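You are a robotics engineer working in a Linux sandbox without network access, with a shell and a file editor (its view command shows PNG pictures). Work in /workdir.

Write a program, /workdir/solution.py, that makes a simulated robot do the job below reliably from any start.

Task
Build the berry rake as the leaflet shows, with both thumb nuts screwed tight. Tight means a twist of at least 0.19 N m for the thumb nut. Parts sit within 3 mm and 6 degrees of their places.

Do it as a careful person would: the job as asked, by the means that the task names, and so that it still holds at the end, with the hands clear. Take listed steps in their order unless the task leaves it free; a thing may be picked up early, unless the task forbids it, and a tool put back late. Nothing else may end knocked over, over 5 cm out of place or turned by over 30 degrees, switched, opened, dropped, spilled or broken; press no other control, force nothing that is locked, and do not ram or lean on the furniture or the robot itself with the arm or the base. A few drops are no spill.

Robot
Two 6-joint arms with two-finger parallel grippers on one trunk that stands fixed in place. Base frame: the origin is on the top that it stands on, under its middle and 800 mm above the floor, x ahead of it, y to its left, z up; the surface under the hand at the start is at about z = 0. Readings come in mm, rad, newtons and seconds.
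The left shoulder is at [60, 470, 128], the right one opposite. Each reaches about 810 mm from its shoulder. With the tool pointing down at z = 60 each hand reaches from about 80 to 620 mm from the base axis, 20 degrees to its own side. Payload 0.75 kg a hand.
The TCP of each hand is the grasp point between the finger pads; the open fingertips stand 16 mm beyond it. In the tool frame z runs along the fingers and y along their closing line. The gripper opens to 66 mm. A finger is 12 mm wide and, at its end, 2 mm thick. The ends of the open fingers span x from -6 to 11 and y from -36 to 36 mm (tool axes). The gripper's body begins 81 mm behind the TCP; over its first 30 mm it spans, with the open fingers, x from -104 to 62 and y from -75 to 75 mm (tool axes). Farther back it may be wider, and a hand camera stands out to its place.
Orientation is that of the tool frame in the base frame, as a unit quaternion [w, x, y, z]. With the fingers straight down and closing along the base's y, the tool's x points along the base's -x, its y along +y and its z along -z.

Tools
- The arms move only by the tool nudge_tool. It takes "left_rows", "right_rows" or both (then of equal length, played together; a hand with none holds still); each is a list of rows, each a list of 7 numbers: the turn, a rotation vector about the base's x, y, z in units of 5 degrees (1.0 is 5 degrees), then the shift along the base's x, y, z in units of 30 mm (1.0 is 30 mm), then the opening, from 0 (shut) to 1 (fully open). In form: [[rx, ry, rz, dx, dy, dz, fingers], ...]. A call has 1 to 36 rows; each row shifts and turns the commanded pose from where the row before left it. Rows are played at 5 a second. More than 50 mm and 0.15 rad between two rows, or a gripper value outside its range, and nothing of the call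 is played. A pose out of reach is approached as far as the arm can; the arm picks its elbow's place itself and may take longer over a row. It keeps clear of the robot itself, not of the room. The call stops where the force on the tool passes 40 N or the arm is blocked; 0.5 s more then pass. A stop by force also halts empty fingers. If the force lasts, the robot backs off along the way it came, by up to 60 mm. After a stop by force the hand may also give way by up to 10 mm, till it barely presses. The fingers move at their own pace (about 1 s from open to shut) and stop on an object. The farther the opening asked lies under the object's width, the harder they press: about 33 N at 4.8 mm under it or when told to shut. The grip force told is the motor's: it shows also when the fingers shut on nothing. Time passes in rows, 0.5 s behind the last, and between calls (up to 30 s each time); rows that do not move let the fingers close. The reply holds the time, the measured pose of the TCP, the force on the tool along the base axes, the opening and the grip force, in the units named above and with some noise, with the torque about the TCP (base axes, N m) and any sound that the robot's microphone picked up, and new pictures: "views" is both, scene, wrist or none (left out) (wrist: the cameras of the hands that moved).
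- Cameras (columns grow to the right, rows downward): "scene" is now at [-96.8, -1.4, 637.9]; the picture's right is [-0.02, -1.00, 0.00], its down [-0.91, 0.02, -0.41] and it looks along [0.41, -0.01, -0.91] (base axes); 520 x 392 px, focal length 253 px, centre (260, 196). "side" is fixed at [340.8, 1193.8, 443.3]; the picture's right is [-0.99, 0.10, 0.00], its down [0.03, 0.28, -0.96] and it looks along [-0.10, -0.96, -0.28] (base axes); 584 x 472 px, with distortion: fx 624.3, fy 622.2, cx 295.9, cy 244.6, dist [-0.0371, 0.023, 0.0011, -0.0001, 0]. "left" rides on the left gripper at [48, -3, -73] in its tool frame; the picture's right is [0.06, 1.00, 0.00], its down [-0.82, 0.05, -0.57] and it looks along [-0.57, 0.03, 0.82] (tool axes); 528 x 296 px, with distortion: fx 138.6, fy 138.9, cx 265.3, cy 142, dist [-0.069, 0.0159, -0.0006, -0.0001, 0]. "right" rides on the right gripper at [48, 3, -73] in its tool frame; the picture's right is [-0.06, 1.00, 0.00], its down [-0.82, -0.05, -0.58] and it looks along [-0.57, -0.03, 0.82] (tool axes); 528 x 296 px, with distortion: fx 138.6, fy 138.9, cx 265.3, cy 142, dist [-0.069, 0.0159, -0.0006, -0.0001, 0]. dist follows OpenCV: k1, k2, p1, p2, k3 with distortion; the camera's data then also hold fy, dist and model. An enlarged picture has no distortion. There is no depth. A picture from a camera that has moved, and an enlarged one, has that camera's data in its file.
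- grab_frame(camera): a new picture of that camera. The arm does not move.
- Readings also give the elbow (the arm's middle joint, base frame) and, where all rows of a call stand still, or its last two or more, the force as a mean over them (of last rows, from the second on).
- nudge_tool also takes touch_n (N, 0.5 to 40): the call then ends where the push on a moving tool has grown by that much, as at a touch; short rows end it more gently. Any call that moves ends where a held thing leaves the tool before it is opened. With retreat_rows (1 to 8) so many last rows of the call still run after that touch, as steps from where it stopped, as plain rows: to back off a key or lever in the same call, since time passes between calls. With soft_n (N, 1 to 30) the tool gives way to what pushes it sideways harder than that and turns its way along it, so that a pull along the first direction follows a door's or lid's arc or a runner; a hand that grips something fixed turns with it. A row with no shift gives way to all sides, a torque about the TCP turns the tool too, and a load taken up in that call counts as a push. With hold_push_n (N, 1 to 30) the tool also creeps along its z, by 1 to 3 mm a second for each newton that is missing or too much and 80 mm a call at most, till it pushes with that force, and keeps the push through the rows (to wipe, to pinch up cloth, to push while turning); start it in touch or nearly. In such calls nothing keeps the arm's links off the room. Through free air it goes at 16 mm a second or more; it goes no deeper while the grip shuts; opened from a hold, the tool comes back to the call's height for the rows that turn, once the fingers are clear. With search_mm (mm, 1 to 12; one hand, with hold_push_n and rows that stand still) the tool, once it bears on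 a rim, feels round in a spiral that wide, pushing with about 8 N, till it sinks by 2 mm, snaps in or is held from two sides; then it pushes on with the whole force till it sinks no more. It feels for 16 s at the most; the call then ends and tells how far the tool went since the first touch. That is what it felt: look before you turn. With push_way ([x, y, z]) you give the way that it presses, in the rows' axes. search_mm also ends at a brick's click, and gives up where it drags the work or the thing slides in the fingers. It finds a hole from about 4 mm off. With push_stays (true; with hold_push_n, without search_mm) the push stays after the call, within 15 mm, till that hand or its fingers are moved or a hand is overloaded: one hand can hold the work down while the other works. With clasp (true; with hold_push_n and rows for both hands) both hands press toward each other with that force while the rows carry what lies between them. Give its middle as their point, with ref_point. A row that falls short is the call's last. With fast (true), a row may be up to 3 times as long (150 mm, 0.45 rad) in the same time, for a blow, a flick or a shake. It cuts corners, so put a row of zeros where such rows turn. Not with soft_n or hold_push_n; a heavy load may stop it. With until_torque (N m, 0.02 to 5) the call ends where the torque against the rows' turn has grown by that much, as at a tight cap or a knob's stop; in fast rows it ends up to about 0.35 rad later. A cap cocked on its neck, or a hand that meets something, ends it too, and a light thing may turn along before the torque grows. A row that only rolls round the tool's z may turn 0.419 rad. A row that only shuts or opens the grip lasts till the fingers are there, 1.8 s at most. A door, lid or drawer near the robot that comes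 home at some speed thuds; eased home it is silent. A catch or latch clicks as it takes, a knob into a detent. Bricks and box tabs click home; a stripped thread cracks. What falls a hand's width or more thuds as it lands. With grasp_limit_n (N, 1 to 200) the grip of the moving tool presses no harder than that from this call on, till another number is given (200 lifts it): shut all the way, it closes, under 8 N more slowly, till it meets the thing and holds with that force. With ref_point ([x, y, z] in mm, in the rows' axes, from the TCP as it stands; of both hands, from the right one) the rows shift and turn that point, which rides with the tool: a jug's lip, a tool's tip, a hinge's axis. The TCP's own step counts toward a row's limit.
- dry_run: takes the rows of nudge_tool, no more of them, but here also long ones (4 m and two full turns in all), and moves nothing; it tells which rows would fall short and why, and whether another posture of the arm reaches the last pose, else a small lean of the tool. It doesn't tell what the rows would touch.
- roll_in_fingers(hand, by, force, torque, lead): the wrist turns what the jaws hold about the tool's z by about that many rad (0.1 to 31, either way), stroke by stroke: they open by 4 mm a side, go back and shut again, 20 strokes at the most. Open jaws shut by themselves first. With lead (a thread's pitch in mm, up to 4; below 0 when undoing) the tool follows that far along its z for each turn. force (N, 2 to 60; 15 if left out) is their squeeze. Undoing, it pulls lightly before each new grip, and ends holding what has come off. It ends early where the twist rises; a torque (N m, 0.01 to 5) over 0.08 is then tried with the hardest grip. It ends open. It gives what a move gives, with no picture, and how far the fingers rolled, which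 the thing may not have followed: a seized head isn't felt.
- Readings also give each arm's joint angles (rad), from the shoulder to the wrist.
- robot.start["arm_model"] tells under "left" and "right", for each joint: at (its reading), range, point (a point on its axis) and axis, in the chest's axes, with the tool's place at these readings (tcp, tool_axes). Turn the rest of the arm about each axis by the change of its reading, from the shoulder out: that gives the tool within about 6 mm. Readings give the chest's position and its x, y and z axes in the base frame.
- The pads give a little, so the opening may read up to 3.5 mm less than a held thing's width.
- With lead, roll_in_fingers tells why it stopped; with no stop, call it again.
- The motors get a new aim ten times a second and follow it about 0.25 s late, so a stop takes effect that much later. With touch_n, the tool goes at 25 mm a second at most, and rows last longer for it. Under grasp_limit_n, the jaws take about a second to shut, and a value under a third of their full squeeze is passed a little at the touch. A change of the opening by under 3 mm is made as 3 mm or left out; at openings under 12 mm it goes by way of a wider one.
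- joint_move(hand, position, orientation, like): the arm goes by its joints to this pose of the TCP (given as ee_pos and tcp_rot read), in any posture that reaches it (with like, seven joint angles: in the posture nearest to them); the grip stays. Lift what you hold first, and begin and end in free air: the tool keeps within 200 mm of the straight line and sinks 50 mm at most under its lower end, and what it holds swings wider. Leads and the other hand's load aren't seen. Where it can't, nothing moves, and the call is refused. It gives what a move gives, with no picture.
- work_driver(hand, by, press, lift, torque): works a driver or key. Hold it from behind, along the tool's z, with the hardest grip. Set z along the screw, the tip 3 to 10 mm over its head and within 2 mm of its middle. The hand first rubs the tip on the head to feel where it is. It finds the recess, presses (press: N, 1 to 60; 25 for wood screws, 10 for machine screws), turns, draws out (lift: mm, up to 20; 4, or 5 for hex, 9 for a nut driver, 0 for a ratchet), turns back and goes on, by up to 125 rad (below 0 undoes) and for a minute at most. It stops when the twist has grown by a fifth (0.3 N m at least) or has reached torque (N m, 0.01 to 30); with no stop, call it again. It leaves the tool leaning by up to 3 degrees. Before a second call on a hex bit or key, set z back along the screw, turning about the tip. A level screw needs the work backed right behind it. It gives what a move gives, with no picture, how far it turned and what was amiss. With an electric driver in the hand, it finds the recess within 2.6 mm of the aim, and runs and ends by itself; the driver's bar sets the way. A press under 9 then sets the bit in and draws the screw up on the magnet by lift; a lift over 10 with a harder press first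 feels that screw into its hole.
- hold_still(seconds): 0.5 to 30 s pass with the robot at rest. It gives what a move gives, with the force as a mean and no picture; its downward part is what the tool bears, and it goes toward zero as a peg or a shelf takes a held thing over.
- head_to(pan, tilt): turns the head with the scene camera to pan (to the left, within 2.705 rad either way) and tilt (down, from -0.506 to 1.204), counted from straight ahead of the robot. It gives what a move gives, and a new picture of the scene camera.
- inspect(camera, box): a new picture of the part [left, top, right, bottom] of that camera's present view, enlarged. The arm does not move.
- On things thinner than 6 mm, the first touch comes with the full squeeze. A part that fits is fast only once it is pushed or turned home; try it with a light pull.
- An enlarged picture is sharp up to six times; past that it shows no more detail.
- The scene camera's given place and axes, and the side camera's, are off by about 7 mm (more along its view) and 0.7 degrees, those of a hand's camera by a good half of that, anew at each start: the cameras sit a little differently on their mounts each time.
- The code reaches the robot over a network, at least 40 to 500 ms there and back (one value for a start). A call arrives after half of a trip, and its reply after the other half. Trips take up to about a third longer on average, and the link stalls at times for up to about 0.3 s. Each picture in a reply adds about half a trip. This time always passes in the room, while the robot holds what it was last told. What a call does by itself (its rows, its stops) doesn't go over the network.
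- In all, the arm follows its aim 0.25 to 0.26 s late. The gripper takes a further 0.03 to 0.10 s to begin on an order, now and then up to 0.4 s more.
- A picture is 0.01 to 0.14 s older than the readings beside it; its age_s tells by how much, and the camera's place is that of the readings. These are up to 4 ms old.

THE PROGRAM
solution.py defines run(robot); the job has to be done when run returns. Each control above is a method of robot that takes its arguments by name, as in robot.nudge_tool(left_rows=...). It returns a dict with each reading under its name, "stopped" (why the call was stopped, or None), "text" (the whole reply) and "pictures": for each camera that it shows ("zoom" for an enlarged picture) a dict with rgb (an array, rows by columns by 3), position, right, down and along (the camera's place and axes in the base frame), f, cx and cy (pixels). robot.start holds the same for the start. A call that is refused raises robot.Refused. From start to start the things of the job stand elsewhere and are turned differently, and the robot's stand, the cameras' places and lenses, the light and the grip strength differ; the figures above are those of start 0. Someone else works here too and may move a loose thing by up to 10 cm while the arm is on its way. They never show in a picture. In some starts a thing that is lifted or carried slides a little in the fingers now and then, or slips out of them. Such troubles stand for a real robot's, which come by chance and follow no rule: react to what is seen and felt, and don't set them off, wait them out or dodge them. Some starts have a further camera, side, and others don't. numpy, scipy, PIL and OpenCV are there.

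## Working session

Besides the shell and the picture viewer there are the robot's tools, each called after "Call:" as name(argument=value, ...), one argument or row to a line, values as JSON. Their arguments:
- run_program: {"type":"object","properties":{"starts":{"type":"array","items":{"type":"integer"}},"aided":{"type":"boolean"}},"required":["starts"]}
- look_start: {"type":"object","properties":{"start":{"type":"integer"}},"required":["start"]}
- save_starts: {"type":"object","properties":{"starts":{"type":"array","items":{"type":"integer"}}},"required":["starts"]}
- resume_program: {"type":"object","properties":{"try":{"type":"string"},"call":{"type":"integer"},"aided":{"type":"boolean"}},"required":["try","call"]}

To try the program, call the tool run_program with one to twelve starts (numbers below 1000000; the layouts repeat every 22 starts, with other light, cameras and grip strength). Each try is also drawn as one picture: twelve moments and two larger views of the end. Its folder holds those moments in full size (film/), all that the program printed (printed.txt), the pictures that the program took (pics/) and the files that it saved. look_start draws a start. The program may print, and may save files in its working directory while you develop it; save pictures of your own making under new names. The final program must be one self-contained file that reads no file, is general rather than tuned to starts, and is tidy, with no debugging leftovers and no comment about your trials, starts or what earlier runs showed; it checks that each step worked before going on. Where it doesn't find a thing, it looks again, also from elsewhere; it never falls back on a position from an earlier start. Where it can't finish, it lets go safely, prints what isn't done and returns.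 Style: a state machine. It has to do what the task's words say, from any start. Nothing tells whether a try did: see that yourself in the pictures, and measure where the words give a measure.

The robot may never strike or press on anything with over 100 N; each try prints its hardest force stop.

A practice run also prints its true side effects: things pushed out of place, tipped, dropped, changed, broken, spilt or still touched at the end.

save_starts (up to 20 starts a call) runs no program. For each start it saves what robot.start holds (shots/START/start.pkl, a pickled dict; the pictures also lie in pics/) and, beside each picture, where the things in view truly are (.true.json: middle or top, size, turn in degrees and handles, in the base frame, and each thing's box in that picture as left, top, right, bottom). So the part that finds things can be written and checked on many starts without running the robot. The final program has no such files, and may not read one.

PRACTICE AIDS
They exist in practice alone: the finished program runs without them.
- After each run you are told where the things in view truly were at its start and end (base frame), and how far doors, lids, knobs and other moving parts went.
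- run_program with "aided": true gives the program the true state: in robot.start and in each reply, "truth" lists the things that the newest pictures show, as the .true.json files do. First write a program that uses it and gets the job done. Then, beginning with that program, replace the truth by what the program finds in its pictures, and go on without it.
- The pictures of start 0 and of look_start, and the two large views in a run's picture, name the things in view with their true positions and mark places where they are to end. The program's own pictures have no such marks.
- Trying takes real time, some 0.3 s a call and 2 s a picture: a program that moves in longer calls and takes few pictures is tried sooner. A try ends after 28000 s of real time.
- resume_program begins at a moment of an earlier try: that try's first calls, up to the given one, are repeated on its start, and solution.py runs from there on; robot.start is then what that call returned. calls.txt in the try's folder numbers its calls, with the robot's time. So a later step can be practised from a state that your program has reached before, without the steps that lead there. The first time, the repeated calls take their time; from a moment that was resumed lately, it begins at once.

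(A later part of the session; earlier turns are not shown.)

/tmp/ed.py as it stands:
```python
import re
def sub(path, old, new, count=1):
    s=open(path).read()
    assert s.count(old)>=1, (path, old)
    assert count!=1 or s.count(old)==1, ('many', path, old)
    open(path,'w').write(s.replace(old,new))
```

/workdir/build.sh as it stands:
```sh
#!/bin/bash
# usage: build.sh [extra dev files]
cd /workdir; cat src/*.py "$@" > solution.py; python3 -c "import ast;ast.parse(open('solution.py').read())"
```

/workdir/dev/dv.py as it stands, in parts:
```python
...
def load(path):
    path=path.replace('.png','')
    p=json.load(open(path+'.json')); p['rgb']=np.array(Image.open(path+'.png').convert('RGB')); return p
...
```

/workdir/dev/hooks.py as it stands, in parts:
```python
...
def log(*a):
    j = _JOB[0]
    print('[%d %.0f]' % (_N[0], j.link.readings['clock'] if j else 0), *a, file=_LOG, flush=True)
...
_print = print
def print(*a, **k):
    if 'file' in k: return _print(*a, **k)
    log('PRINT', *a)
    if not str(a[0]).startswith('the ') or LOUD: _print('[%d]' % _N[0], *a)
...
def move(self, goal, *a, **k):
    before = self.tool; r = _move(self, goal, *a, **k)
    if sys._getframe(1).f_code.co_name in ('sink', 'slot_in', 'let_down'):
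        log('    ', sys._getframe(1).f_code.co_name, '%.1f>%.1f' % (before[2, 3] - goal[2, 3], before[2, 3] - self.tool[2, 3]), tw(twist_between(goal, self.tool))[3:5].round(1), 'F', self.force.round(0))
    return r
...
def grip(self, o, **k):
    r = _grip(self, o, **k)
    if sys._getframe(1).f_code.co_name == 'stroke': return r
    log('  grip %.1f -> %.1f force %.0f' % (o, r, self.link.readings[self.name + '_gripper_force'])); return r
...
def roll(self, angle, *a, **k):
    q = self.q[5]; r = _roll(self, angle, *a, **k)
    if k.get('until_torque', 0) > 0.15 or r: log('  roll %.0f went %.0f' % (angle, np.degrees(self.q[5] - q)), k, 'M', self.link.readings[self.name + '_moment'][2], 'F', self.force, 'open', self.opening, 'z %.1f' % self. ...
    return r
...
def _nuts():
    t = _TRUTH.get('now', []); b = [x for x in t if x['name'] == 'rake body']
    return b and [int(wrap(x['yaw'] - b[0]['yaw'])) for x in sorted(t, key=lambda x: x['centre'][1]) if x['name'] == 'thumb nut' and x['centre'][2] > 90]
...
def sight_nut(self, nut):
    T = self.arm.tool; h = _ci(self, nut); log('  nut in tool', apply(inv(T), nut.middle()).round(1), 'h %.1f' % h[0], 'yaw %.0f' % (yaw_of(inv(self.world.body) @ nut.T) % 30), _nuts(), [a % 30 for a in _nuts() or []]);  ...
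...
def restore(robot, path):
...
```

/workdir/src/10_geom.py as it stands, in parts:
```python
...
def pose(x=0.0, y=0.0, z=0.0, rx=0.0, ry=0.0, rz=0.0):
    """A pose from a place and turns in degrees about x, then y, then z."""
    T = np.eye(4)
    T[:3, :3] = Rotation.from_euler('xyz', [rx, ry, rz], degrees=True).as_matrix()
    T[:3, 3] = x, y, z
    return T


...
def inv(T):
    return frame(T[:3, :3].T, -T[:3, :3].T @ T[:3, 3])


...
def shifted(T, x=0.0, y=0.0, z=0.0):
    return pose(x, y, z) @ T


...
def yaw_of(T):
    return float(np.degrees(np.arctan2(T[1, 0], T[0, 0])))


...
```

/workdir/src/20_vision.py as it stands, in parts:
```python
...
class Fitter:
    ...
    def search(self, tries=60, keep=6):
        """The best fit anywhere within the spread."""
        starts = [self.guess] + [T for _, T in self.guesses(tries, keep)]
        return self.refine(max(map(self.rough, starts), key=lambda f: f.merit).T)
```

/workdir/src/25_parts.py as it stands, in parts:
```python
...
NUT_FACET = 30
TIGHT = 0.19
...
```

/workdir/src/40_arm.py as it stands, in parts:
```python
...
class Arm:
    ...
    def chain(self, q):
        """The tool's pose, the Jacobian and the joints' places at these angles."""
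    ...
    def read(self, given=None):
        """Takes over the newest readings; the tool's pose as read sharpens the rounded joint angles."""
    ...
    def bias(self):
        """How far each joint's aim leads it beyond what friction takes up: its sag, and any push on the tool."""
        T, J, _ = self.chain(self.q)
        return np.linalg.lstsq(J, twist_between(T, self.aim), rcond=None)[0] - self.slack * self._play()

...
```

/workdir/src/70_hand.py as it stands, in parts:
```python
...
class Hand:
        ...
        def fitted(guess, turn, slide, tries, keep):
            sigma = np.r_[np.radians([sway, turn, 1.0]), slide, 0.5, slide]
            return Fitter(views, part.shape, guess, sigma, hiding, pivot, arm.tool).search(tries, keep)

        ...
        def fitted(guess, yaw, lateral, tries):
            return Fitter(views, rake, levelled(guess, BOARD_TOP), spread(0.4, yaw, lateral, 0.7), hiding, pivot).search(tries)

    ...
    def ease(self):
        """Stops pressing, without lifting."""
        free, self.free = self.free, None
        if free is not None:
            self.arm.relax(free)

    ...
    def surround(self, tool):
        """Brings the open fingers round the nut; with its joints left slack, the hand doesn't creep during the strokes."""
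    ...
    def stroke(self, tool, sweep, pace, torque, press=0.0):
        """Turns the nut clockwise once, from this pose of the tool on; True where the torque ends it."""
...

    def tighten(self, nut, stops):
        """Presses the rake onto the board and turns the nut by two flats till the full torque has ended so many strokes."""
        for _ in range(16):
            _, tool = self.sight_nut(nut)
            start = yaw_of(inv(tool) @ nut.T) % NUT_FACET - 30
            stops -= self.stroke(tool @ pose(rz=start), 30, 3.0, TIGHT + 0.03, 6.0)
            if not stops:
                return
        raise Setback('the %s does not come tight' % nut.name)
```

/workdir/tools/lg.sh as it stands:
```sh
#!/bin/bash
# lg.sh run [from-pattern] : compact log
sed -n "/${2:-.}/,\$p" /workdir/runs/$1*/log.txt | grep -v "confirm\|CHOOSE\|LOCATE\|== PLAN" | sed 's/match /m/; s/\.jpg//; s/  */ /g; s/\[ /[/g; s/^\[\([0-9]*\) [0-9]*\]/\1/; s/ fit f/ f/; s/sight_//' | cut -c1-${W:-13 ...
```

```bash
cd /workdir; cat > tools/nt.py <<'EOF'
import re,sys,glob
for d in sorted(glob.glob('/workdir/runs/'+sys.argv[1]+'*')):
    out=[];on=False
    for l in open(d+'/log.txt'):
        if '== SCREW' in l or '== RETI' in l: out.append('\n  '+l.split()[0][1:]+l.split()[3][:2]); on=False
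        m=re.search(r'nut in tool.* h (\S+) yaw (\d+) (\[.*?\])',l)
        if m and on: out.append('y'+m[2]+(m[3] if m[3]!='[]' else ''))
        m=re.search(r"roll (\d+) went (\S+) .*torque': (\S+)\} M (\S+) .*open (\S+) z \S+ (\w+)",l)
        if m: on=True; out.append('(%s%s %s %s)'%('R' if m[1]=='60' else '', abs(int(m[2])) if m[6]=='True' else '', m[4].replace('0.','.'),m[5][-3:]) if m[6]=='True' or len(sys.argv)>2 else '-')
    g=re.search(r'force ([1-9]\d)',open(d+'/log.txt').read())
    print(d.split('/')[-1], g and g[1], ' '.join(out))
EOF
python3 tools/nt.py 027_start6[0-5]
```

```text
027_start60 24 
  462SC (R8 -.17 4.5) y26 - y4 (8 -.11 4.8) y3 - y1 (6 -.12 4.5) 
  732SC (R13 -.1 4.8) y26 (17 -.11 4.5) y13 - y10 - y9 (6 -.08 4.5) 
  944RE - y28 - y26 - y24 - y23 - y21 - y20 - y19 - y18 - y17 - y17 (6 -.1 4.5)
027_start62 24 
  474SC (R50 -.15 4.6) y17 - y23 (21 -.17 4.6) y5 (5 -.19 4.3) 
  759SC (R19 -.19 4.9) y28 (20 -.16 4.6) y12 - y9 - y8 (4 -.27 4.3) 
  985RE (9 -.19 4.6)
027_start63 33 
  448SC (R25 -.2 4.2) y5 - y7 (8 -.14 4.4) y4 (6 -.18 4.2) 
  725SC (R17 -.22 5.0) y25 (15 -.17 4.2) y13 - y4 (3 -.21 4.2) 
  928RE (6 -.21 4.2)
027_start64 23 
  406SC (R22 -.17 4.3) y9 - y13 - y3 - y1 - y28 - y27 - y25 - y24 - y23 - y21 - y20 - y19 - y19 - y18 - y1 - y13 - 
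  774SC (R17 -.3 4.6) y13 - y12 - y12 - y12 - y11 - y10 - y10 - y9 - y9 - y8 - y8 - y8 - y8 - y7 - y7 - y6 - 
  1011SC (R3 -.12 4.8) y6 - y5 - y5 - y5 - y4 (5 -.08 4.6) y4 - y4 - y4 - y4 (5 -.13 4.6) 
  1213SC (R23 -.19 4.6) y8 - y26 - y26 - y25 - y24 - y22 - y21 
  1535SC (R10 -.2 4.6) y22 (7 -.11 4.6) y22 (4 -.16 4.6) 
  1573RE (5 -.1 4.6)
027_start65 23 
  436SC (R54 -.14 4.8) y10 - y13 - y8 - y4 - y1 - y0 - y28 - y26 - y25 - y23 - y22 - y21 - y20 - y20 - y19 - y18 - 
  796SC (R16 -.24 4.4) y17 - y14 - y12 - y13 - y12 - y12 - y11 - y11 - y10 - y10 - y9 - y9 - y8 - y7 - y7 - y6 - 
  1027SC 
  1055SC (R3 -.15 4.8) y7 - y5 - y5 - y4 - y5 - y4 - y3 - y3 - y3 - y2 - y2 - y2 - y1 - y1 - y1 (5 -.09 4.4) y1 - 
  1279SC (R2 -.12 4.4) y1 - y29 - y29 - y29 - y28 - y28 - y27 - y27 - y26 - y26 - y26 - y25 - y25 - y25 - y24 - y24 - 
  1511SC (R8 -.25 4.4) y24 - y24 - y23 - y23 - y23 - y22 - y22 - y22 - y22 - y21 - y21 - y21 - y20 - y20 - y20 - y20 - 
  1747SC (R16 -.15 4.4) y20 - y20 - y19 - y19 - y19 - y19 - y18 - y18 - y18 - y18 (5 -.07 4.4) y18 - y18 - y17 - y17 - y17 - y17 - 
  1977SC (R15 -.22 4.4) y17 - y17 - y17 - y12 - y9 - y13 - y17 - y13 - y18 - y14 - y13 - y24 - y13 - y14 - y13 - y12 - 
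  2213SC (R18 -.17 4.4) y13 - y13 - y13 - y13 - y12 - y12 - y11 - y12 - y12 - y11 - y11 - y11 - y11 - y11 - y10 - y11 -
```

```bash
cd /workdir
W=170 tools/lg.sh 027_start70 "== PICK comb" | head -30; sed -n '590,594p' runs/027_start65/calls.txt | cut -c1-200; ls runs/027_start65/state* | head -40 | tr '\n' ' '; echo; W=150 tools/lg.sh 027_start71 "== PICK comb" | grep -v " sink " | head -70
```

```text
75 == PICK comb right cost 3.1 lean 15 yaw 90 ->[280.76 -57.04 23. ]
78 f024_part m0.65 n 190 [-0.5 0.11 0.18 0.62 -0.58 1.66]
81 f025_part m0.61 n 211 [-0.06 0.34 0.02 -0.21 0.14 0.09]
85 grip 0.0 -> 21.2 force 33
87 f026_held m0.50 n 187 [0.16 -0.01 0.2 0.07 0.42 -0.05]
87 == FIT 
88 STOPPED nudge_tool stopped in row 5 (right hand): the held thing left the tool; the commanded pose is now the measured one
88 PRINT fit: the right arm was stopped: stopped in row 5 (right hand): the held thing left the tool; the commanded pose is now the measured one
88 == RECOVER 
88 PRINT recover: out of reach
88 == RECOVER 
88 PRINT recover: out of reach
88 == RECOVER 
88 PRINT recover: out of reach
88 == RECOVER 
88 PRINT recover: out of reach
88 == RECOVER 
88 PRINT recover: out of reach
88 == RECOVER 
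88 PRINT recover: out of reach
88 == RECOVER 
88 PRINT recover: out of reach
88 == RECOVER 
88 PRINT recover: out of reach
88 == GIVE_UP 
88 PRINT give_up: out of reach
91 PRINT not done: comb, right side, left side, gate, top board, handle, right nut, left nut
590 775.5 s nudge_tool
591 776.8 s nudge_tool
592 781.0 s nudge_tool
593 782.0 s nudge_tool
594 783.4 s nudge_tool
runs/027_start65/state_1022.pkl runs/027_start65/state_1027.pkl runs/027_start65/state_1050.pkl runs/027_start65/state_1055.pkl runs/027_start65/state_122.pkl runs/027_start65/state_124.pkl runs/027_start65/state_1275.pkl runs/027_start65/state_1279.pkl runs/027_start65/state_131.pkl runs/027_start65/state_142.pkl runs/027_start65/state_1506.pkl runs/027_start65/state_1511.pkl runs/027_start65/state_169.pkl runs/027_start65/state_171.pkl runs/027_start65/state_1742.pkl runs/027_start65/state_1747.pkl runs/027_start65/state_177.pkl runs/027_start65/state_188.pkl runs/027_start65/state_1972.pkl runs/027_start65/state_1977.pkl runs/027_start65/state_2208.pkl runs/027_start65/state_2213.pkl runs/027_start65/state_259.pkl runs/027_start65/state_261.pkl runs/027_start65/state_265.pkl runs/027_start65/state_279.pkl runs/027_start65/state_300.pkl runs/027_start65/state_302.pkl runs/027_start65/state_305.pkl runs/027_start65/state_317.pkl runs/027_start65/state_344.pkl runs/027_start65/state_346.pkl runs/027_start65/state_349.pkl runs/027_start65/state_363.pkl runs/027_start65/state_394.pkl runs/027_start65/state_396.pkl runs/027_start65/state_401.pkl runs/027_start65/state_411.pkl runs/027_start65/state_434.pkl runs/027_start65/state_436.pkl 
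77 == PICK comb right cost 0.1 lean 0 yaw 170 ->[278.78 -155.46 23. ]
80 f024_part m0.13 n 179 [-1.18 0.04 -0.04 2.58 13.76 -3.66]
80 PRINT pick: the comb is not where it was
80 == RECOVER 
84 f025_near m0.62 n 951 [-0.05 0.01 -0.06 0.02 -0.04 -0.17]
84 body [322.3 -155.5 13. ] yaw -0.1 tilt 0.0
90 identify f029_identify comb m0.58 n 270 [243.16 82.27 23.04] yaw 84 tilt 1
91 identify f030_identify comb m0.26 n 281 [315.43 -124.3 29.4 ] yaw 90 tilt 2
91 == PICK comb left cost 4.3 lean 42 yaw -5 ->[278.8 -155.46 23. ]
93 f031_part m0.48 n 205 [-0.11 -0.1 -0.09 1.66 0.85 -1.73]
95 f032_part m0.42 n 204 [0.96 -0.79 -0.3 0.79 -0.32 0.03]
99 settle True 4 [[0.7, -0.9, 1.2]]
105 settle True 6 [[-0.4, 0.8, -0.5]]
106 grip 0.0 -> 21.4 force 29
108 f033_held m0.49 n 185 [-0.26 0.52 0.18 0.35 -0.09 -0.78]
108 == FIT 
113 f034_held m0.52 n 401 [-0.08 -0.82 -0.1 -0.07 -0.36 -0.36]
114 f035_rake m0.51 n 792 [0.22 -0.04 -0.19 -0.29 -0.47 0.21]
114 body [322.1 -155.9 13.2] yaw -0.3 tilt 0.2
119 f036_held m0.52 n 403 [0.12 -0.13 0.06 0.01 0.16 -0.02]
120 f037_rake m0.47 n 584 [0.26 -0.01 0.1 -0.23 -0.31 0.03]
120 f038_rake m0.47 n 584 [0.26 -0.01 0. -0.01 -0.18 0.03]
120 body [321.8 -156.1 13.1] yaw -0.2 tilt 0.2
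123 settle True 3 [[-0.1, 0.2, -0.8], [-0.1, 0.2, -0.7]]
134 relax ease push [-3.7 4.8 -10.5] moved [-0.2 -0.2 -0.3] F [0. 1. -0.]
135 f039_held m0.54 n 168 [-0.01 -0.22 -0.39 -0.11 0.72 0.33]
147 settle True 12 [[-0.3, 0.4, 0.4], [-0.1, 0.4, -0.2]]
156 relax ease push [-1.3 2.9 -11.4] moved [-0.5 -0. 0.2] F [1. -2. -1.]
157 f040_held m0.51 n 180 [-0.1 0.03 -0.21 0.02 -0.11 -0.04]
160 settle True 3 [[-0.4, 0.2, -0.4], [-0.3, 0.2, -0.9]]
167 relax ease push [-2.3 2.9 -10.2] moved [0. 0.1 -0.1] F [-0. 0. -1.]
168 f041_held m0.53 n 177 [-0.11 -0.02 -0.13 -0.05 -0.14 -0.02]
174 f042_held m0.51 n 410 [-0.18 0.13 0.01 0.12 -0.73 -0.29]
175 f043_rake m0.51 n 791 [0.22 -0.03 -0.63 -0.01 -1.08 0.38]
175 body [321.9 -157.1 13.3] yaw -0.8 tilt 0.2
179 f044_held m0.53 n 410 [0.04 -0. 0.04 0. 0.07 0.01]
180 f045_rake m0.48 n 595 [0.26 -0.06 0.12 0.04 -0.17 0.24]
180 f046_rake m0.48 n 595 [0.26 -0.06 0. -0.04 -0.18 0.24]
180 body [322. -157.1 13.2] yaw -0.7 tilt 0.2
182 settle True 2 [[0.0, 0.4, -0.2], [-0.2, 0.4, -0.2]]
194 relax ease push [-2.4 4. -10.9] moved [-0.2 0.3 -0.1] F [-0. -2. -1.]
195 f047_held m0.53 n 167 [0.03 -0.18 -0.14 -0.14 0.65 0.33]
200 settle True 5 [[-0.3, -0.1, -0.9], [-0.2, -0.1, -0.9]]
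207 relax ease push [-1.5 2.3 -10.4] moved [-0.2 -0.2 0. ] F [1. -3. -1.]
208 f048_held m0.52 n 167 [-0.19 -0.02 -0.27 0.03 -0.01 -0.01]
215 settle True 7 [[0.2, -0.1, 0.4], [0.0, -0.1, 0.3]]
221 relax ease push [-2.2 4.3 -9.7] moved [-0.2 0.2 -0.1] F [-1. 2. -3.]
222 f049_held m0.54 n 171 [-0.17 -0.06 0.07 0.01 -0.24 -0.07]
228 f050_held m0.51 n 406 [-0.02 -0.05 0.08 0.09 -0.51 -0.25]
229 f051_rake m0.52 n 788 [0.2 -0.02 -0.18 0.87 -1.66 0.4 ]
229 body [322.9 -158.7 13.3] yaw -0.9 tilt 0.2
233 f052_held m0.52 n 405 [-0.03 -0.03 0.05 -0.01 0.01 0.04]
234 f053_rake m0.47 n 593 [0.26 -0. 0.1 -0.21 -0.12 0.33]
234 f054_rake m0.47 n 593 [0.26 -0. -0. -0. -0.18 0.33]
234 body [322.8 -158.8 13.3] yaw -0.8 tilt 0.2
239 settle True 5 [[0.3, 0.3, -0.7], [-0.0, 0.3, -0.6]]
250 relax ease push [-3.3 3.4 -10.5] moved [0.1 0.2 -0.4] F [-0. 1. -0.]
251 f055_held m0.53 n 168 [0.03 -0.11 0.01 -0.02 0.19 0.05]
254 settle True 3 [[0.1, 0.2, 0.7], [-0.1, 0.2, 0.4]]
260 relax ease push [-1.1 1. -10.4] moved [0. 0.2 -0.2] F [2. -5. -2.]
261 f056_held m0.51 n 179 [0.1 -0.02 -0.05 -0.06 0.33 0.12]
264 settle True 3 [[0.4, -0.3, 0.5], [0.2, -0.3, 0.2]]
273 relax ease push [-2.9 3.7 -12.2] moved [-0.1 -0. -0. ] F [-2. 3. -3.]
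274 f057_held m0.53 n 169 [-0.03 -0.01 -0.04 -0.01 0.01 -0. ]
280 f058_held m0.51 n 412 [-0.04 0.08 0.1 0.11 -0.6 -0.3 ]
281 f059_rake m0.52 n 789 [0.26 0.01 -0.24 0.48 -1.38 0.4 ]
281 body [323.3 -160. 13.3] yaw -1.1 tilt 0.2
285 f060_held m0.52 n 412 [-0.04 -0.05 0.01 -0.01 -0.01 0.02]
286 f061_rake m0.45 n 585 [0.26 -0.04 0.07 0. -0.26 0.12]
286 f062_rake m0.45 n 585 [0.26 -0.04 0. -0.03 -0.19 0.12]
```

```bash
cd /workdir; cat > dev/x2.py <<'EOF'

def run(robot):
    job, _ = restore(robot, '/workdir/runs/027_start65/state_436.pkl')
    hand = job.hands['right']; arm = hand.arm; nut = job.fitted(job.step)
    arm.aim, arm.slack, arm.order = arm.chain(arm.q)[0], np.zeros(6), 0
    arm.grip(hand.ROUND_NUT)
    def one(sweep, torque, lead, dx=0.0, pace=3.0, phase=0.0):
        y0 = yaw_of(job.world.body); p0 = job.world.body[:2, 3]
        _, tool = hand.sight_nut(nut)
        start = yaw_of(inv(tool) @ nut.T) % NUT_FACET - 30 + phase
        hand.surround(tool @ pose(rz=start) @ pose(-dx))
        free = arm.bias(); o0 = arm.grip(0)
        if lead: arm.move(shifted(arm.tool, z=-lead))
        F = arm.force[2]; q = arm.q[5]; z = arm.tool[2, 3]
        st = arm.roll(sweep, pace, until_torque=torque)
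        r = job.link.readings
        out = 'sw %d T %.3f lead %d dx %.1f ph %d: F %.0f stop %d went %.0f open %.1f>%.1f M %.2f dz %.1f' % (sweep, torque, lead, dx, phase, F, bool(st), np.degrees(arm.q[5] - q), o0, arm.opening, r['right_moment'][2], arm.tool[2, 3] - z)
        if lead or st:
            hand.free = free; hand.ease()
        arm.grip(hand.ROUND_NUT)
        _print(out, 'nut', _nuts(), 'before: body', p0.round(0), '%.1f' % y0)
        return bool(st)
    one(20, 0.15, 2); one(20, 0.17, 2); one(15, 0.19, 2); one(12, 0.195, 2); one(12, 0.2, 2)
    for lead, dx, ph in ((0, 0, 0), (2, 0, 0), (5, 0, 0), (2, 2.5, 0), (2, 0, -5)):
        for T in (0.20, 0.21, 0.22, 0.235):
            one(12, T, lead, dx, phase=ph)
EOF
./build.sh dev/hooks.py dev/x2.py
```

```text
(no output)
```

Call:
resume_program(
  try="runs/027_start65",
  call=592,
  aided=true,
)

```text
start 65: the program ran to its end; ended at 1047 s after 225 calls; force stops 0; side effects: none; picture: runs/028_start65/film.png
truly, at the start (base frame, mm): steel comb middle [263.0, -105.0, 20.0], turned -90.0 degrees; red side middle [383.0, -15.0, 41.0], turned -90.0 degrees; red side middle [328.0, -15.0, 41.0], turned -90.0 degrees; blue gate middle [223.0, -405.0, 30.0], turned -90.0 degrees; top board middle [363.0, -427.0, 28.0], turned -90.0 degrees; rake handle middle [346.0, -555.0, 42.0], turned 0.0 degrees; thumb nut middle [268.0, 17.0, 21.0], turned -141.0 degrees; thumb nut middle [208.0, -2.0, 21.0], turned -11.0 degrees; measuring jug middle [475.0, 440.0, 73.0], turned 0.0 degrees; ball of twine middle [332.0, 348.0, 35.0], turned -96.0 degrees; plant label middle [328.0, 435.0, 1.0], turned -90.0 degrees; berry rake leaflet middle [525.0, -355.0, 133.0], turned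 -90.0 degrees; rake body middle [330.0, -255.0, 62.0], turned -90.0 degrees; rake parts board middle [298.0, -255.0, 15.0], turned -90.0 degrees; potting scoop middle [214.0, 326.0, 21.0], turned -79.0 degrees; small spray bottle trigger middle [280.0, -714.0, 180.0], turned to -0.0 degrees (shut 0.0, open 20.0)
truly, at the end (base frame, mm): steel comb middle [277.0, -214.0, 30.0], turned -117.0 degrees; red side middle [349.0, -177.0, 51.0], turned -28.0 degrees; red side middle [288.0, -293.0, 51.0], turned -27.0 degrees; blue gate middle [327.0, -241.0, 60.0], turned 63.0 degrees; top board middle [347.0, -249.0, 84.0], turned -117.0 degrees; rake handle middle [360.0, -257.0, 118.0], turned -117.0 degrees; thumb nut middle [268.0, 17.0, 21.0], turned -141.0 degrees; thumb nut middle [337.0, -301.0, 102.0], turned 90.0 degrees; rake body middle [347.0, -250.0, 62.0], turned -118.0 degrees; rake parts board middle [298.0, -255.0, 15.0], turned -90.0 degrees; berry rake leaflet middle [525.0, -355.0, 133.0], turned -90.0 degrees; potting scoop middle [214.0, 326.0, 21.0], turned -79.0 degrees; ball of twine middle [332.0, 348.0, 35.0], turned -96.0 degrees; plant label middle [328.0, 435.0, 1.0], turned -90.0 degrees; measuring jug middle [475.0, 440.0, 73.0], turned 0.0 degrees; small spray bottle middle [270.0, -685.0, 112.0], turned 110.0 degrees
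truly, parts that move: small spray bottle trigger turns from 0 (shut) to 20 (open) degrees: -0 at the start, -0 to -0 on the way, -0 at the end
nt 11 open 24.4>24.4 M 0.26 dz -0.0 nut [-135] before: body [ 326. -255.] -3.6
sw 12 T 0.210 lead 0 dx 0.0 ph 0: F 0 stop 1 went 10 open 24.4>24.8 M -0.15 dz 0.0 nut [-136] before: body [ 327. -255.] -4.0
sw 12 T 0.220 lead 0 dx 0.0 ph 0: F 0 stop 0 went 11 open 24.4>24.8 M 0.27 dz 0.0 nut [-137] before: body [ 332. -254.] -10.5
sw 12 T 0.235 lead 0 dx 0.0 ph 0: F -0 stop 0 went 11 open 24.4>24.8 M 0.30 dz 0.1 nut [-138] before: body [ 338. -253.] -17.0
sw 12 T 0.200 lead 2 dx 0.0 ph 0: F 7 stop 0 went 11 open 24.4>24.8 M 0.30 dz -0.4 nut [-139] before: body [ 338. -253.] -17.6
sw 12 T 0.210 lead 2 dx 0.0 ph 0: F 9 stop 0 went 12 open 24.4>24.8 M 0.34 dz -0.3 nut [-141] before: body [ 338. -252.] -18.1
sw 12 T 0.220 lead 2 dx 0.0 ph 0: F 4 stop 0 went 11 open 24.4>24.8 M 0.37 dz -0.5 nut [-142] before: body [ 338. -251.] -18.3
sw 12 T 0.235 lead 2 dx 0.0 ph 0: F 6 stop 0 went 11 open 24.4>24.8 M 0.35 dz -0.1 nut [-142] before: body [ 339. -251.] -18.7
sw 12 T 0.200 lead 5 dx 0.0 ph 0: F 12 stop 0 went 11 open 24.4>24.8 M 0.29 dz -1.5 nut [-143] before: body [ 339. -250.] -18.8
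sw 12 T 0.210 lead 5 dx 0.0 ph 0: F 13 stop 0 went 11 open 24.4>24.8 M 0.33 dz -0.8 nut [-144] before: body [ 339. -250.] -19.2
sw 12 T 0.220 lead 5 dx 0.0 ph 0: F 8 stop 0 went 11 open 24.4>24.8 M 0.33 dz -0.8 nut [-146] before: body [ 339. -250.] -19.1
sw 12 T 0.235 lead 5 dx 0.0 ph 0: F 14 stop 0 went 11 open 24.4>24.8 M 0.34 dz -1.0 nut [-146] before: body [ 339. -249.] -19.3
sw 12 T 0.200 lead 2 dx 2.5 ph 0: F 7 stop 0 went 12 open 24.4>24.8 M 0.29 dz -0.1 nut [-148] before: body [ 340. -248.] -19.3
sw 12 T 0.210 lead 2 dx 2.5 ph 0: F 8 stop 0 went 11 open 24.4>25.1 M 0.26 dz -0.1 nut [-148] before: body [ 341. -248.] -19.1
sw 12 T 0.220 lead 2 dx 2.5 ph 0: F 3 stop 0 went 11 open 24.4>24.8 M 0.32 dz -0.0 nut [-149] before: body [ 344. -247.] -21.8
sw 12 T 0.235 lead 2 dx 2.5 ph 0: F 5 stop 0 went 11 open 24.4>24.8 M 0.34 dz -0.4 nut [-151] before: body [ 346. -248.] -22.4
sw 12 T 0.200 lead 2 dx 0.0 ph -5: F 5 stop 1 went 10 open 24.4>24.4 M -0.06 dz -0.6 nut [-151] before: body [ 348. -247.] -24.2
sw 12 T 0.210 lead 2 dx 0.0 ph -5: F 10 stop 0 went 11 open 24.8>24.4 M 0.34 dz -0.5 nut [-151] before: body [ 352. -248.] -28.6
sw 12 T 0.220 lead 2 dx 0.0 ph -5: F 7 stop 0 went 11 open 24.4>24.8 M 0.37 dz -0.8 nut [-152] before: body [ 352. -248.] -28.5
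sw 12 T 0.235 lead 2 dx 0.0 ph -5: F 11 stop 0 went 11 open 24.4>24.8 M 0.36 dz -0.5 nut [-152] before: body [ 354. -248.] -28.1
```

```bash
cd /workdir; head -8 runs/028_start65/printed.txt; grep "TEXT\|STOPPED" runs/028_start65/log.txt | head; python3 - <<'EOF'
import pickle
d=pickle.load(open('/workdir/shots/0/start.pkl','rb'))
print(d.keys()); print(d['text'][:1500])
EOF
```

```text
sw 20 T 0.150 lead 2 dx 0.0 ph 0: F 8 stop 0 went 19 open 24.4>24.4 M 0.15 dz -0.2 nut [-112] before: body [ 326. -253.] -0.2
sw 20 T 0.170 lead 2 dx 0.0 ph 0: F 6 stop 1 went 19 open 24.4>24.4 M 0.02 dz -0.2 nut [-125] before: body [ 326. -256.] -2.6
sw 15 T 0.190 lead 2 dx 0.0 ph 0: F 10 stop 0 went 15 open 24.4>24.8 M 0.32 dz -0.3 nut [-130] before: body [ 326. -256.] -2.7
sw 12 T 0.195 lead 2 dx 0.0 ph 0: F 6 stop 0 went 12 open 24.4>24.8 M 0.31 dz -0.5 nut [-132] before: body [ 326. -256.] -3.2
sw 12 T 0.200 lead 2 dx 0.0 ph 0: F 10 stop 0 went 11 open 24.4>24.8 M 0.29 dz -0.5 nut [-134] before: body [ 326. -255.] -3.5
sw 12 T 0.200 lead 0 dx 0.0 ph 0: F 0 stop 0 went 11 open 24.4>24.4 M 0.26 dz -0.0 nut [-135] before: body [ 326. -255.] -3.6
sw 12 T 0.210 lead 0 dx 0.0 ph 0: F 0 stop 1 went 10 open 24.4>24.8 M -0.15 dz 0.0 nut [-136] before: body [ 327. -255.] -4.0
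sw 12 T 0.220 lead 0 dx 0.0 ph 0: F 0 stop 0 went 11 open 24.4>24.8 M 0.27 dz 0.0 nut [-137] before: body [ 332. -254.] -10.5
[451 802] STOPPED nudge_tool stopped in row 7 (right hand): the torque grew by the amount asked; the commanded pose is now the measured one
[495 854] STOPPED nudge_tool stopped in row 4 (right hand): the torque grew by the amount asked; the commanded pose is now the measured one
[635 1016] STOPPED nudge_tool stopped in row 4 (right hand): the torque grew by the amount asked; the commanded pose is now the measured one
dict_keys(['stopped', 'text', 'clock', 'left_ee_pos', 'left_tcp_rot', 'left_wrist_force', 'left_moment', 'left_opening', 'left_gripper_force', 'left_joint angles', 'left_elbow', 'right_ee_pos', 'right_tcp_rot', 'right_wrist_force', 'right_moment', 'right_opening', 'right_gripper_force', 'right_joint angles', 'right_elbow', 'chest position', 'chest axes', 'head pan, tilt', 'pictures', 'arm_model'])
clock: 0.0
left_ee_pos: [311.6, 166.7, 233.3]
left_tcp_rot: [-0.007, 0.003, 1.0, 0.009]
left_wrist_force: [0.3, 0.7, -0.7]
left_moment: [0.0, 0.06, 0.02]
left_opening: 66.0
left_gripper_force: 0.1
left_joint angles: [0.878, 0.133, 0.0, 1.384, 0.0, 1.646, 0.873]
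left_elbow: [122.9, 394.0, 416.8]
right_ee_pos: [333.2, -110.9, 232.4]
right_tcp_rot: [-0.008, -0.005, 1.0, -0.009]
right_wrist_force: [0.1, -0.5, -0.8]
right_moment: [-0.04, -0.01, -0.02]
right_opening: 66.0
right_gripper_force: 0.1
right_joint angles: [0.92, 0.351, 0.0, 1.075, 0.002, 1.738, 0.909]
right_elbow: [156.2, -343.0, 389.0]
chest position: [-0.0, 0.2, 127.8]
chest axes: [[1.0, -0.0002, 0.0], [0.0002, 1.0, 0.0], [0.0, 0.0, 1.0]]
head pan, tilt: [-0.023, 1.147]
```

```bash
cd /workdir; python3 - <<'EOF'
s=open('dev/x2.py').read()
i=s.index("    one(20, 0.15, 2)")
s=s[:i]+'''    def M(): return job.link.readings['right_moment'][2]
    def free_rolls():
        out = []
        for sgn in (1, -1):
            ms = []
            for _ in range(6):
                arm.roll(4 * sgn, 3.0); ms.append(M())
            out.append((np.mean(ms).round(3), np.std(ms).round(3)))
        _print('free', out)
    def ramp(lead):
        _, tool = hand.sight_nut(nut)
        start = yaw_of(inv(tool) @ nut.T) % NUT_FACET - 30
        hand.surround(tool @ pose(rz=start)); free = arm.bias(); arm.grip(0)
        arm.move(shifted(arm.tool, z=-lead)); q = arm.q[5]; ms = [M()]; es = []
        for k in range(9):
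            arm.roll(2, 2.0); ms.append(M()); es.append(round(float(2 * (k + 1) - np.degrees(arm.q[5] - q)), 2))
        _print('ramp', ms, es, _nuts())
        hand.free = free; hand.ease(); arm.grip(hand.ROUND_NUT)
    free_rolls()
    one(30, 0.15, 3); one(30, 0.17, 3); one(20, 0.19, 3); one(20, 0.19, 3)
    ramp(3); ramp(3)
    for pace, ph in ((3.0, 0), (1.5, 0), (6.0, 0), (3.0, -4)):
        for T in (0.19, 0.20, 0.21, 0.22):
            one(18 if pace < 5 else 24, T, 3, 0, pace, ph)
    free_rolls()
'''
s=s.replace("out = 'sw %d T %.3f lead %d dx %.1f ph %d: F","out = 'sw%d T%.3f L%d p%.1f ph%d: F").replace("lead, dx, phase, F","lead, pace, phase, F").replace("'before: body', p0.round(0), '%.1f' % y0","p0.round(0), '%.0f' % y0")
open('dev/x2.py','w').write(s)
EOF
./build.sh dev/hooks.py dev/x2.py
```

```text
(no output)
```

Call:
resume_program(
  try="runs/027_start65",
  call=592,
  aided=true,
)

```text
start 65: the program ran to its end; ended at 1088 s after 256 calls; force stops 0; side effects: none; picture: runs/029_start65/film.png
truly, at the start (base frame, mm): steel comb middle [263.0, -105.0, 20.0], turned -90.0 degrees; red side middle [383.0, -15.0, 41.0], turned -90.0 degrees; red side middle [328.0, -15.0, 41.0], turned -90.0 degrees; blue gate middle [223.0, -405.0, 30.0], turned -90.0 degrees; top board middle [363.0, -427.0, 28.0], turned -90.0 degrees; rake handle middle [346.0, -555.0, 42.0], turned 0.0 degrees; thumb nut middle [268.0, 17.0, 21.0], turned -141.0 degrees; thumb nut middle [208.0, -2.0, 21.0], turned -11.0 degrees; measuring jug middle [475.0, 440.0, 73.0], turned 0.0 degrees; ball of twine middle [332.0, 348.0, 35.0], turned -96.0 degrees; plant label middle [328.0, 435.0, 1.0], turned -90.0 degrees; berry rake leaflet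 middle [525.0, -355.0, 133.0], turned -90.0 degrees; rake body middle [330.0, -255.0, 62.0], turned -90.0 degrees; rake parts board middle [298.0, -255.0, 15.0], turned -90.0 degrees; potting scoop middle [214.0, 326.0, 21.0], turned -79.0 degrees; small spray bottle trigger middle [280.0, -714.0, 180.0], turned to -0.0 degrees (shut 0.0, open 20.0)
truly, at the end (base frame, mm): steel comb middle [281.0, -214.0, 30.0], turned -110.0 degrees; red side middle [347.0, -168.0, 51.0], turned -20.0 degrees; red side middle [302.0, -291.0, 51.0], turned -20.0 degrees; blue gate middle [334.0, -234.0, 60.0], turned 70.0 degrees; top board middle [355.0, -240.0, 84.0], turned -110.0 degrees; rake handle middle [369.0, -246.0, 118.0], turned -110.0 degrees; thumb nut middle [268.0, 17.0, 21.0], turned -141.0 degrees; thumb nut middle [351.0, -293.0, 102.0], turned 96.0 degrees; rake body middle [355.0, -241.0, 62.0], turned -110.0 degrees; rake parts board middle [298.0, -255.0, 15.0], turned -90.0 degrees; berry rake leaflet middle [526.0, -355.0, 133.0], turned -90.0 degrees; potting scoop middle [214.0, 326.0, 21.0], turned -79.0 degrees; ball of twine middle [332.0, 348.0, 35.0], turned -96.0 degrees; plant label middle [328.0, 435.0, 1.0], turned -90.0 degrees; measuring jug middle [475.0, 440.0, 73.0], turned 0.0 degrees; grow bag rim middle [129.0, 836.0, 193.0]
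truly, parts that move: small spray bottle trigger turns from 0 (shut) to 20 (open) degrees: -0 at the start, -0 to -0 on the way, -0 at the end
free [(np.float64(0.103), np.float64(0.016)), (np.float64(-0.085), np.float64(0.031))]
sw30 T0.150 L3 p3.0 ph0: F 9 stop 0 went 30 open 24.4>24.4 M 0.25 dz -0.3 nut [-121] [ 326. -253.] -0
sw30 T0.170 L3 p3.0 ph0: F 8 stop 0 went 30 open 24.4>24.8 M 0.17 dz -2.4 nut [-125] [ 326. -256.] -3
sw20 T0.190 L3 p3.0 ph0: F 8 stop 0 went 20 open 24.4>24.8 M 0.10 dz -1.2 nut [-128] [ 326. -256.] -3
sw20 T0.190 L3 p3.0 ph0: F 6 stop 0 went 20 open 24.4>24.8 M 0.12 dz -0.8 nut [-131] [ 326. -255.] -3
ramp [0.07, 0.23, 0.25, 0.36, 0.36, 0.31, 0.34, 0.31, 0.36, 0.31] [0.85, 0.44, 1.28, 1.17, 0.75, 0.99, 0.98, 1.06, 0.47] [-137]
ramp [-0.03, 0.18, 0.28, 0.31, 0.34, 0.31, 0.31, 0.33, 0.38, 0.25] [0.91, 1.0, 1.19, 1.52, 1.29, 1.39, 1.27, 1.39, 1.01] [-140]
sw18 T0.190 L3 p3.0 ph0: F 10 stop 1 went 6 open 24.4>24.4 M -0.03 dz -0.2 nut [-141] [ 333. -250.] -5
sw18 T0.200 L3 p3.0 ph0: F 10 stop 0 went 18 open 24.4>24.4 M 0.07 dz -0.8 nut [-142] [ 332. -250.] -6
sw18 T0.210 L3 p3.0 ph0: F 10 stop 0 went 18 open 24.4>24.8 M 0.13 dz -0.2 nut [-144] [ 333. -249.] -6
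sw18 T0.220 L3 p3.0 ph0: F 7 stop 0 went 18 open 24.4>24.4 M 0.14 dz -0.8 nut [-144] [ 334. -248.] -7
sw18 T0.190 L3 p1.5 ph0: F 10 stop 0 went 18 open 24.4>25.1 M 0.18 dz -0.4 nut [-146] [ 336. -247.] -7
sw18 T0.200 L3 p1.5 ph0: F 6 stop 1 went 10 open 24.4>24.8 M -0.15 dz -0.1 nut [-148] [ 337. -245.] -7
sw18 T0.210 L3 p1.5 ph0: F 6 stop 1 went 10 open 24.4>24.8 M -0.11 dz -0.2 nut [-148] [ 338. -245.] -7
sw18 T0.220 L3 p1.5 ph0: F 6 stop 0 went 18 open 24.4>24.1 M 0.06 dz -1.2 nut [-149] [ 337. -245.] -7
sw24 T0.190 L3 p6.0 ph0: F 5 stop 0 went 24 open 24.4>24.4 M 0.11 dz -0.2 nut [-150] [ 338. -244.] -7
sw24 T0.200 L3 p6.0 ph0: F 6 stop 0 went 24 open 24.4>24.4 M 0.23 dz -0.3 nut [-151] [ 340. -243.] -7
sw24 T0.210 L3 p6.0 ph0: F 10 stop 0 went 24 open 24.4>24.8 M 0.12 dz -0.5 nut [-151] [ 347. -241.] -14
sw24 T0.220 L3 p6.0 ph0: F 5 stop 0 went 24 open 24.4>24.8 M 0.07 dz -0.9 nut [-152] [ 355. -240.] -19
sw18 T0.190 L3 p3.0 ph-4: F 7 stop 1 went 9 open 24.4>24.4 M -0.08 dz -0.5 nut [-152] [ 358. -241.] -21
sw18 T0.200 L3 p3.0 ph-4: F 8 stop 0 went 17 open 24.4>24.8 M 0.29 dz -0.7 nut [-153] [ 360. -241.] -21
sw18 T0.210 L3 p3.0 ph-4: F 5 stop 0 went 17 open 24.4>24.8 M 0.32 dz -0.6 nut [-154] [ 359. -241.] -21
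sw18 T0.220 L3 p3.0 ph-4: F 5 stop 0 went 17 open 24.4>24.8 M 0.27 dz -0.3 nut [-154] [ 361. -240.] -21
free [(np.float64(0.077), np.float64(0.017)), (np.float64(-0.09), np.float64(0.036))]
```

```bash
cd /workdir; head -9 runs/029_start65/printed.txt
```

```text
free [(np.float64(0.103), np.float64(0.016)), (np.float64(-0.085), np.float64(0.031))]
sw30 T0.150 L3 p3.0 ph0: F 9 stop 0 went 30 open 24.4>24.4 M 0.25 dz -0.3 nut [-121] [ 326. -253.] -0
sw30 T0.170 L3 p3.0 ph0: F 8 stop 0 went 30 open 24.4>24.8 M 0.17 dz -2.4 nut [-125] [ 326. -256.] -3
sw20 T0.190 L3 p3.0 ph0: F 8 stop 0 went 20 open 24.4>24.8 M 0.10 dz -1.2 nut [-128] [ 326. -256.] -3
sw20 T0.190 L3 p3.0 ph0: F 6 stop 0 went 20 open 24.4>24.8 M 0.12 dz -0.8 nut [-131] [ 326. -255.] -3
ramp [0.07, 0.23, 0.25, 0.36, 0.36, 0.31, 0.34, 0.31, 0.36, 0.31] [0.85, 0.44, 1.28, 1.17, 0.75, 0.99, 0.98, 1.06, 0.47] [-137]
ramp [-0.03, 0.18, 0.28, 0.31, 0.34, 0.31, 0.31, 0.33, 0.38, 0.25] [0.91, 1.0, 1.19, 1.52, 1.29, 1.39, 1.27, 1.39, 1.01] [-140]
sw18 T0.190 L3 p3.0 ph0: F 10 stop 1 went 6 open 24.4>24.4 M -0.03 dz -0.2 nut [-141] [ 333. -250.] -5
sw18 T0.200 L3 p3.0 ph0: F 10 stop 0 went 18 open 24.4>24.4 M 0.07 dz -0.8 nut [-142] [ 332. -250.] -6
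```

```bash
cd /workdir
python3 - <<'EOF'
import sys; sys.path.insert(0,'/tmp')
from ed import sub
H='src/70_hand.py'
a=open(H).read()
i=a.index("    def tighten(self, nut, stops):")
a=a[:i]+'''    def tighten(self, nut, stops):
        """Presses the rake down and turns the nut by two flats; True once the full torque has ended so many strokes.

        Fingers that keep slipping are asked for less and less of a margin.
        """
        for attempt in range(20):
            _, tool = self.sight_nut(nut)
            start = yaw_of(inv(tool) @ nut.T) % NUT_FACET - 24
            margin = np.interp(attempt, (4, 9), (0.03, 0.003))
            stops -= self.stroke(tool @ pose(rz=start), 16, 1.0, TIGHT + margin, 6.0)
            if not stops:
                return True
        return False
'''
a=a.replace("% NUT_FACET - 24","% NUT_FACET - 30")
open(H,'w').write(a)
s=open('dev/x2.py').read()
i=s.index("    def one(")
s=s[:i]+'''    _print(hand.tighten(nut, 9))
'''
open('dev/x3.py','w').write(s)
EOF
./build.sh dev/hooks.py dev/x3.py
```

```text
(no output)
```

Call:
resume_program(
  try="runs/027_start65",
  call=592,
  aided=true,
)

```text
start 65: the program ran to its end; ended at 1100 s after 226 calls; force stops 0; side effects: none; picture: runs/030_start65/film.png
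truly, at the start (base frame, mm): steel comb middle [263.0, -105.0, 20.0], turned -90.0 degrees; red side middle [383.0, -15.0, 41.0], turned -90.0 degrees; red side middle [328.0, -15.0, 41.0], turned -90.0 degrees; blue gate middle [223.0, -405.0, 30.0], turned -90.0 degrees; top board middle [363.0, -427.0, 28.0], turned -90.0 degrees; rake handle middle [346.0, -555.0, 42.0], turned 0.0 degrees; thumb nut middle [268.0, 17.0, 21.0], turned -141.0 degrees; thumb nut middle [208.0, -2.0, 21.0], turned -11.0 degrees; measuring jug middle [475.0, 440.0, 73.0], turned 0.0 degrees; ball of twine middle [332.0, 348.0, 35.0], turned -96.0 degrees; plant label middle [328.0, 435.0, 1.0], turned -90.0 degrees; berry rake leaflet middle [525.0, -355.0, 133.0], turned -90.0 degrees; rake body middle [330.0, -255.0, 62.0], turned -90.0 degrees; rake parts board middle [298.0, -255.0, 15.0], turned -90.0 degrees; potting scoop middle [214.0, 326.0, 21.0], turned -79.0 degrees; small spray bottle trigger middle [280.0, -714.0, 180.0], turned to -0.0 degrees (shut 0.0, open 20.0)
truly, at the end (base frame, mm): steel comb middle [256.0, -242.0, 30.0], turned -96.0 degrees; red side middle [308.0, -180.0, 51.0], turned -5.0 degrees; red side middle [296.0, -311.0, 51.0], turned -5.0 degrees; blue gate middle [312.0, -248.0, 60.0], turned 85.0 degrees; top board middle [334.0, -248.0, 84.0], turned -95.0 degrees; rake handle middle [349.0, -250.0, 118.0], turned -95.0 degrees; thumb nut middle [268.0, 17.0, 21.0], turned -141.0 degrees; thumb nut middle [344.0, -300.0, 102.0], turned 108.0 degrees; rake body middle [334.0, -249.0, 62.0], turned -95.0 degrees; rake parts board middle [298.0, -255.0, 15.0], turned -90.0 degrees; berry rake leaflet middle [525.0, -355.0, 133.0],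 turned -90.0 degrees; potting scoop middle [214.0, 326.0, 21.0], turned -79.0 degrees; ball of twine middle [332.0, 348.0, 35.0], turned -96.0 degrees; plant label middle [328.0, 435.0, 1.0], turned -90.0 degrees; measuring jug middle [475.0, 440.0, 73.0], turned 0.0 degrees; small spray bottle middle [270.0, -685.0, 112.0], turned 110.0 degrees
truly, parts that move: small spray bottle trigger turns from 0 (shut) to 20 (open) degrees: -0 at the start, -0 to -0 on the way, -0 at the end
False
```

```bash
cd /workdir; grep "roll\|nut in tool\|  body" runs/030_start65/log.txt | sed 's/^\[[0-9 ]*\] *//; s/{.until_torque.: np.float64(\(.....\)[0-9]*)}/\1/; s/  */ /g; s/tilt.*//; s/h 0.. yaw//' | paste - - - | cut -c1-190
```

```text
body [ 326.1 -255.6 12.9] yaw -2.6 	nut in tool [ 0.3 0.8 15.4]  11 [-94] [26]	roll 16 went 16 {'until_torque': np.float64(0.22)} M 0.16 F [-1.7 -0.7 12.1] open 24.4 z 116.8 False
body [ 326. -255.7 13. ] yaw -2.8 	nut in tool [ 1.2 0.8 14.2]  28 [-107] [13]	roll 16 went 16 {'until_torque': np.float64(0.22)} M 0.23 F [-0.7 -0.4 10. ] open 24.4 z 116.0 False
body [ 325.6 -255.8 13.1] yaw -2.8 	nut in tool [ 1. 0.8 13.4]  16 [-120] [0]	roll 16 went 15 {'until_torque': np.float64(0.22)} M 0.25 F [ 0. -1. 9.9] open 24.8 z 114.6 False
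body [ 326.9 -254.9 12.9] yaw -3.0 	nut in tool [ 0.4 2.7 11.8]  7 [-129] [21]	roll 16 went 15 {'until_torque': np.float64(0.22)} M 0.26 F [-1.3 -0.7 6.4] open 25.1 z 114.6 False
body [ 327.9 -255. 13. ] yaw -3.0 	nut in tool [ 3. 1.7 12. ]  3 [-133] [17]	roll 16 went 16 {'until_torque': np.float64(0.22)} M 0.27 F [-0.6 -1.3 10. ] open 24.8 z 115.1 False
body [ 328.4 -254.2 13. ] yaw -3.2 	nut in tool [-0.8 1.9 12.4]  29 [-136] [14]	roll 16 went 16 0.214 M 0.24 F [-1. -2.1 9.1] open 24.8 z 113.6 False
body [ 330.7 -253.3 12.9] yaw -4.1 	nut in tool [-1.7 2.1 11. ]  27 [-138] [12]	roll 16 went 16 0.209 M 0.25 F [-1.2 -2.4 7.8] open 24.8 z 115.8 False
body [ 330.7 -252.8 13.1] yaw -4.0 	nut in tool [-2.3 1.6 13.1]  25 [-140] [10]	roll 16 went 16 0.203 M 0.26 F [-1.8 -3. 10.8] open 24.8 z 115.4 False
body [ 331.8 -252.1 13. ] yaw -4.0 	nut in tool [-2.6 -0.2 12.6]  22 [-142] [8]	roll 16 went 15 0.198 M 0.21 F [-1. -1. 4.5] open 25.1 z 116.4 False
body [ 331.8 -252. 13. ] yaw -4.3 	nut in tool [ 0.8 1.1 13.7]  21 [-144] [6]	roll 16 went 4 0.193 M 0.02 F [1.5 1.1 1.7] open 24.8 z 116.1 True
body [ 332.5 -251.9 12.9] yaw -4.5 	nut in tool [ 1.6 1.9 13.6]  21 [-145] [5]	roll 16 went 15 0.193 M -0.07 F [1.3 0.3 2.7] open 24.8 z 117.3 True
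body [ 333. -251.2 13. ] yaw -4.7 	nut in tool [-2.8 -0.3 14.5]  18 [-148] [2]	roll 16 went 7 0.193 M 0.03 F [ 0.1 -0.7 2.4] open 24.4 z 116.9 True
body [ 332.9 -250.9 13. ] yaw -4.8 	nut in tool [-0.4 0.2 14.3]  17 [-149] [1]	roll 16 went 16 0.193 M 0.25 F [-1.2 -1.5 6.7] open 24.8 z 115.0 False
body [ 334.9 -250.3 12.9] yaw -5.0 	nut in tool [-3.6 0.9 12.1]  14 [-151] [29]	roll 16 went 16 0.193 M 0.26 F [-2.6 -2.7 5.1] open 24.8 z 117.1 False
body [ 335.8 -249.9 13. ] yaw -5.4 	nut in tool [-3.4 1.1 14.4]  13 [-152] [28]	roll 16 went 16 0.193 M 0.1 F [-1.4 -1.9 7.6] open 24.8 z 114.9 False
body [ 336.8 -249.2 13. ] yaw -5.4 	nut in tool [-3.7 1.1 12.2]  11 [-153] [27]	roll 16 went 16 0.193 M 0.32 F [-3.6 -2.4 9.9] open 24.8 z 115.8 False
body [ 338.3 -248.1 13. ] yaw -5.3 	nut in tool [-3.2 -0.1 13.1]  10 [-155] [25]	roll 16 went 4 0.193 M -0.01 F [1. 0.2 3.2] open 24.4 z 116.7 True
body [ 337.7 -247.9 13. ] yaw -5.5 	nut in tool [-0.7 0.3 14.1]  9 [-155] [25]	roll 16 went 4 0.193 M 0.05 F [1.7 0.7 2. ] open 24.4 z 115.6 True
body [ 339.2 -247.9 13. ] yaw -5.6 	nut in tool [ 0.3 0.2 12.9]  9 [-156] [24]	roll 16 went 5 0.193 M 0.03 F [1.3 0.4 1.8] open 24.4 z 116.8 True
body [ 339.7 -247.4 13. ] yaw -5.7 	nut in tool [-0.8 0.4 14. ]  9 [-156] [24]	roll 16 went 15 0.193 M 0.12 F [-2.2 -3. 9.7] open 24.8 z 114.7 False
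```

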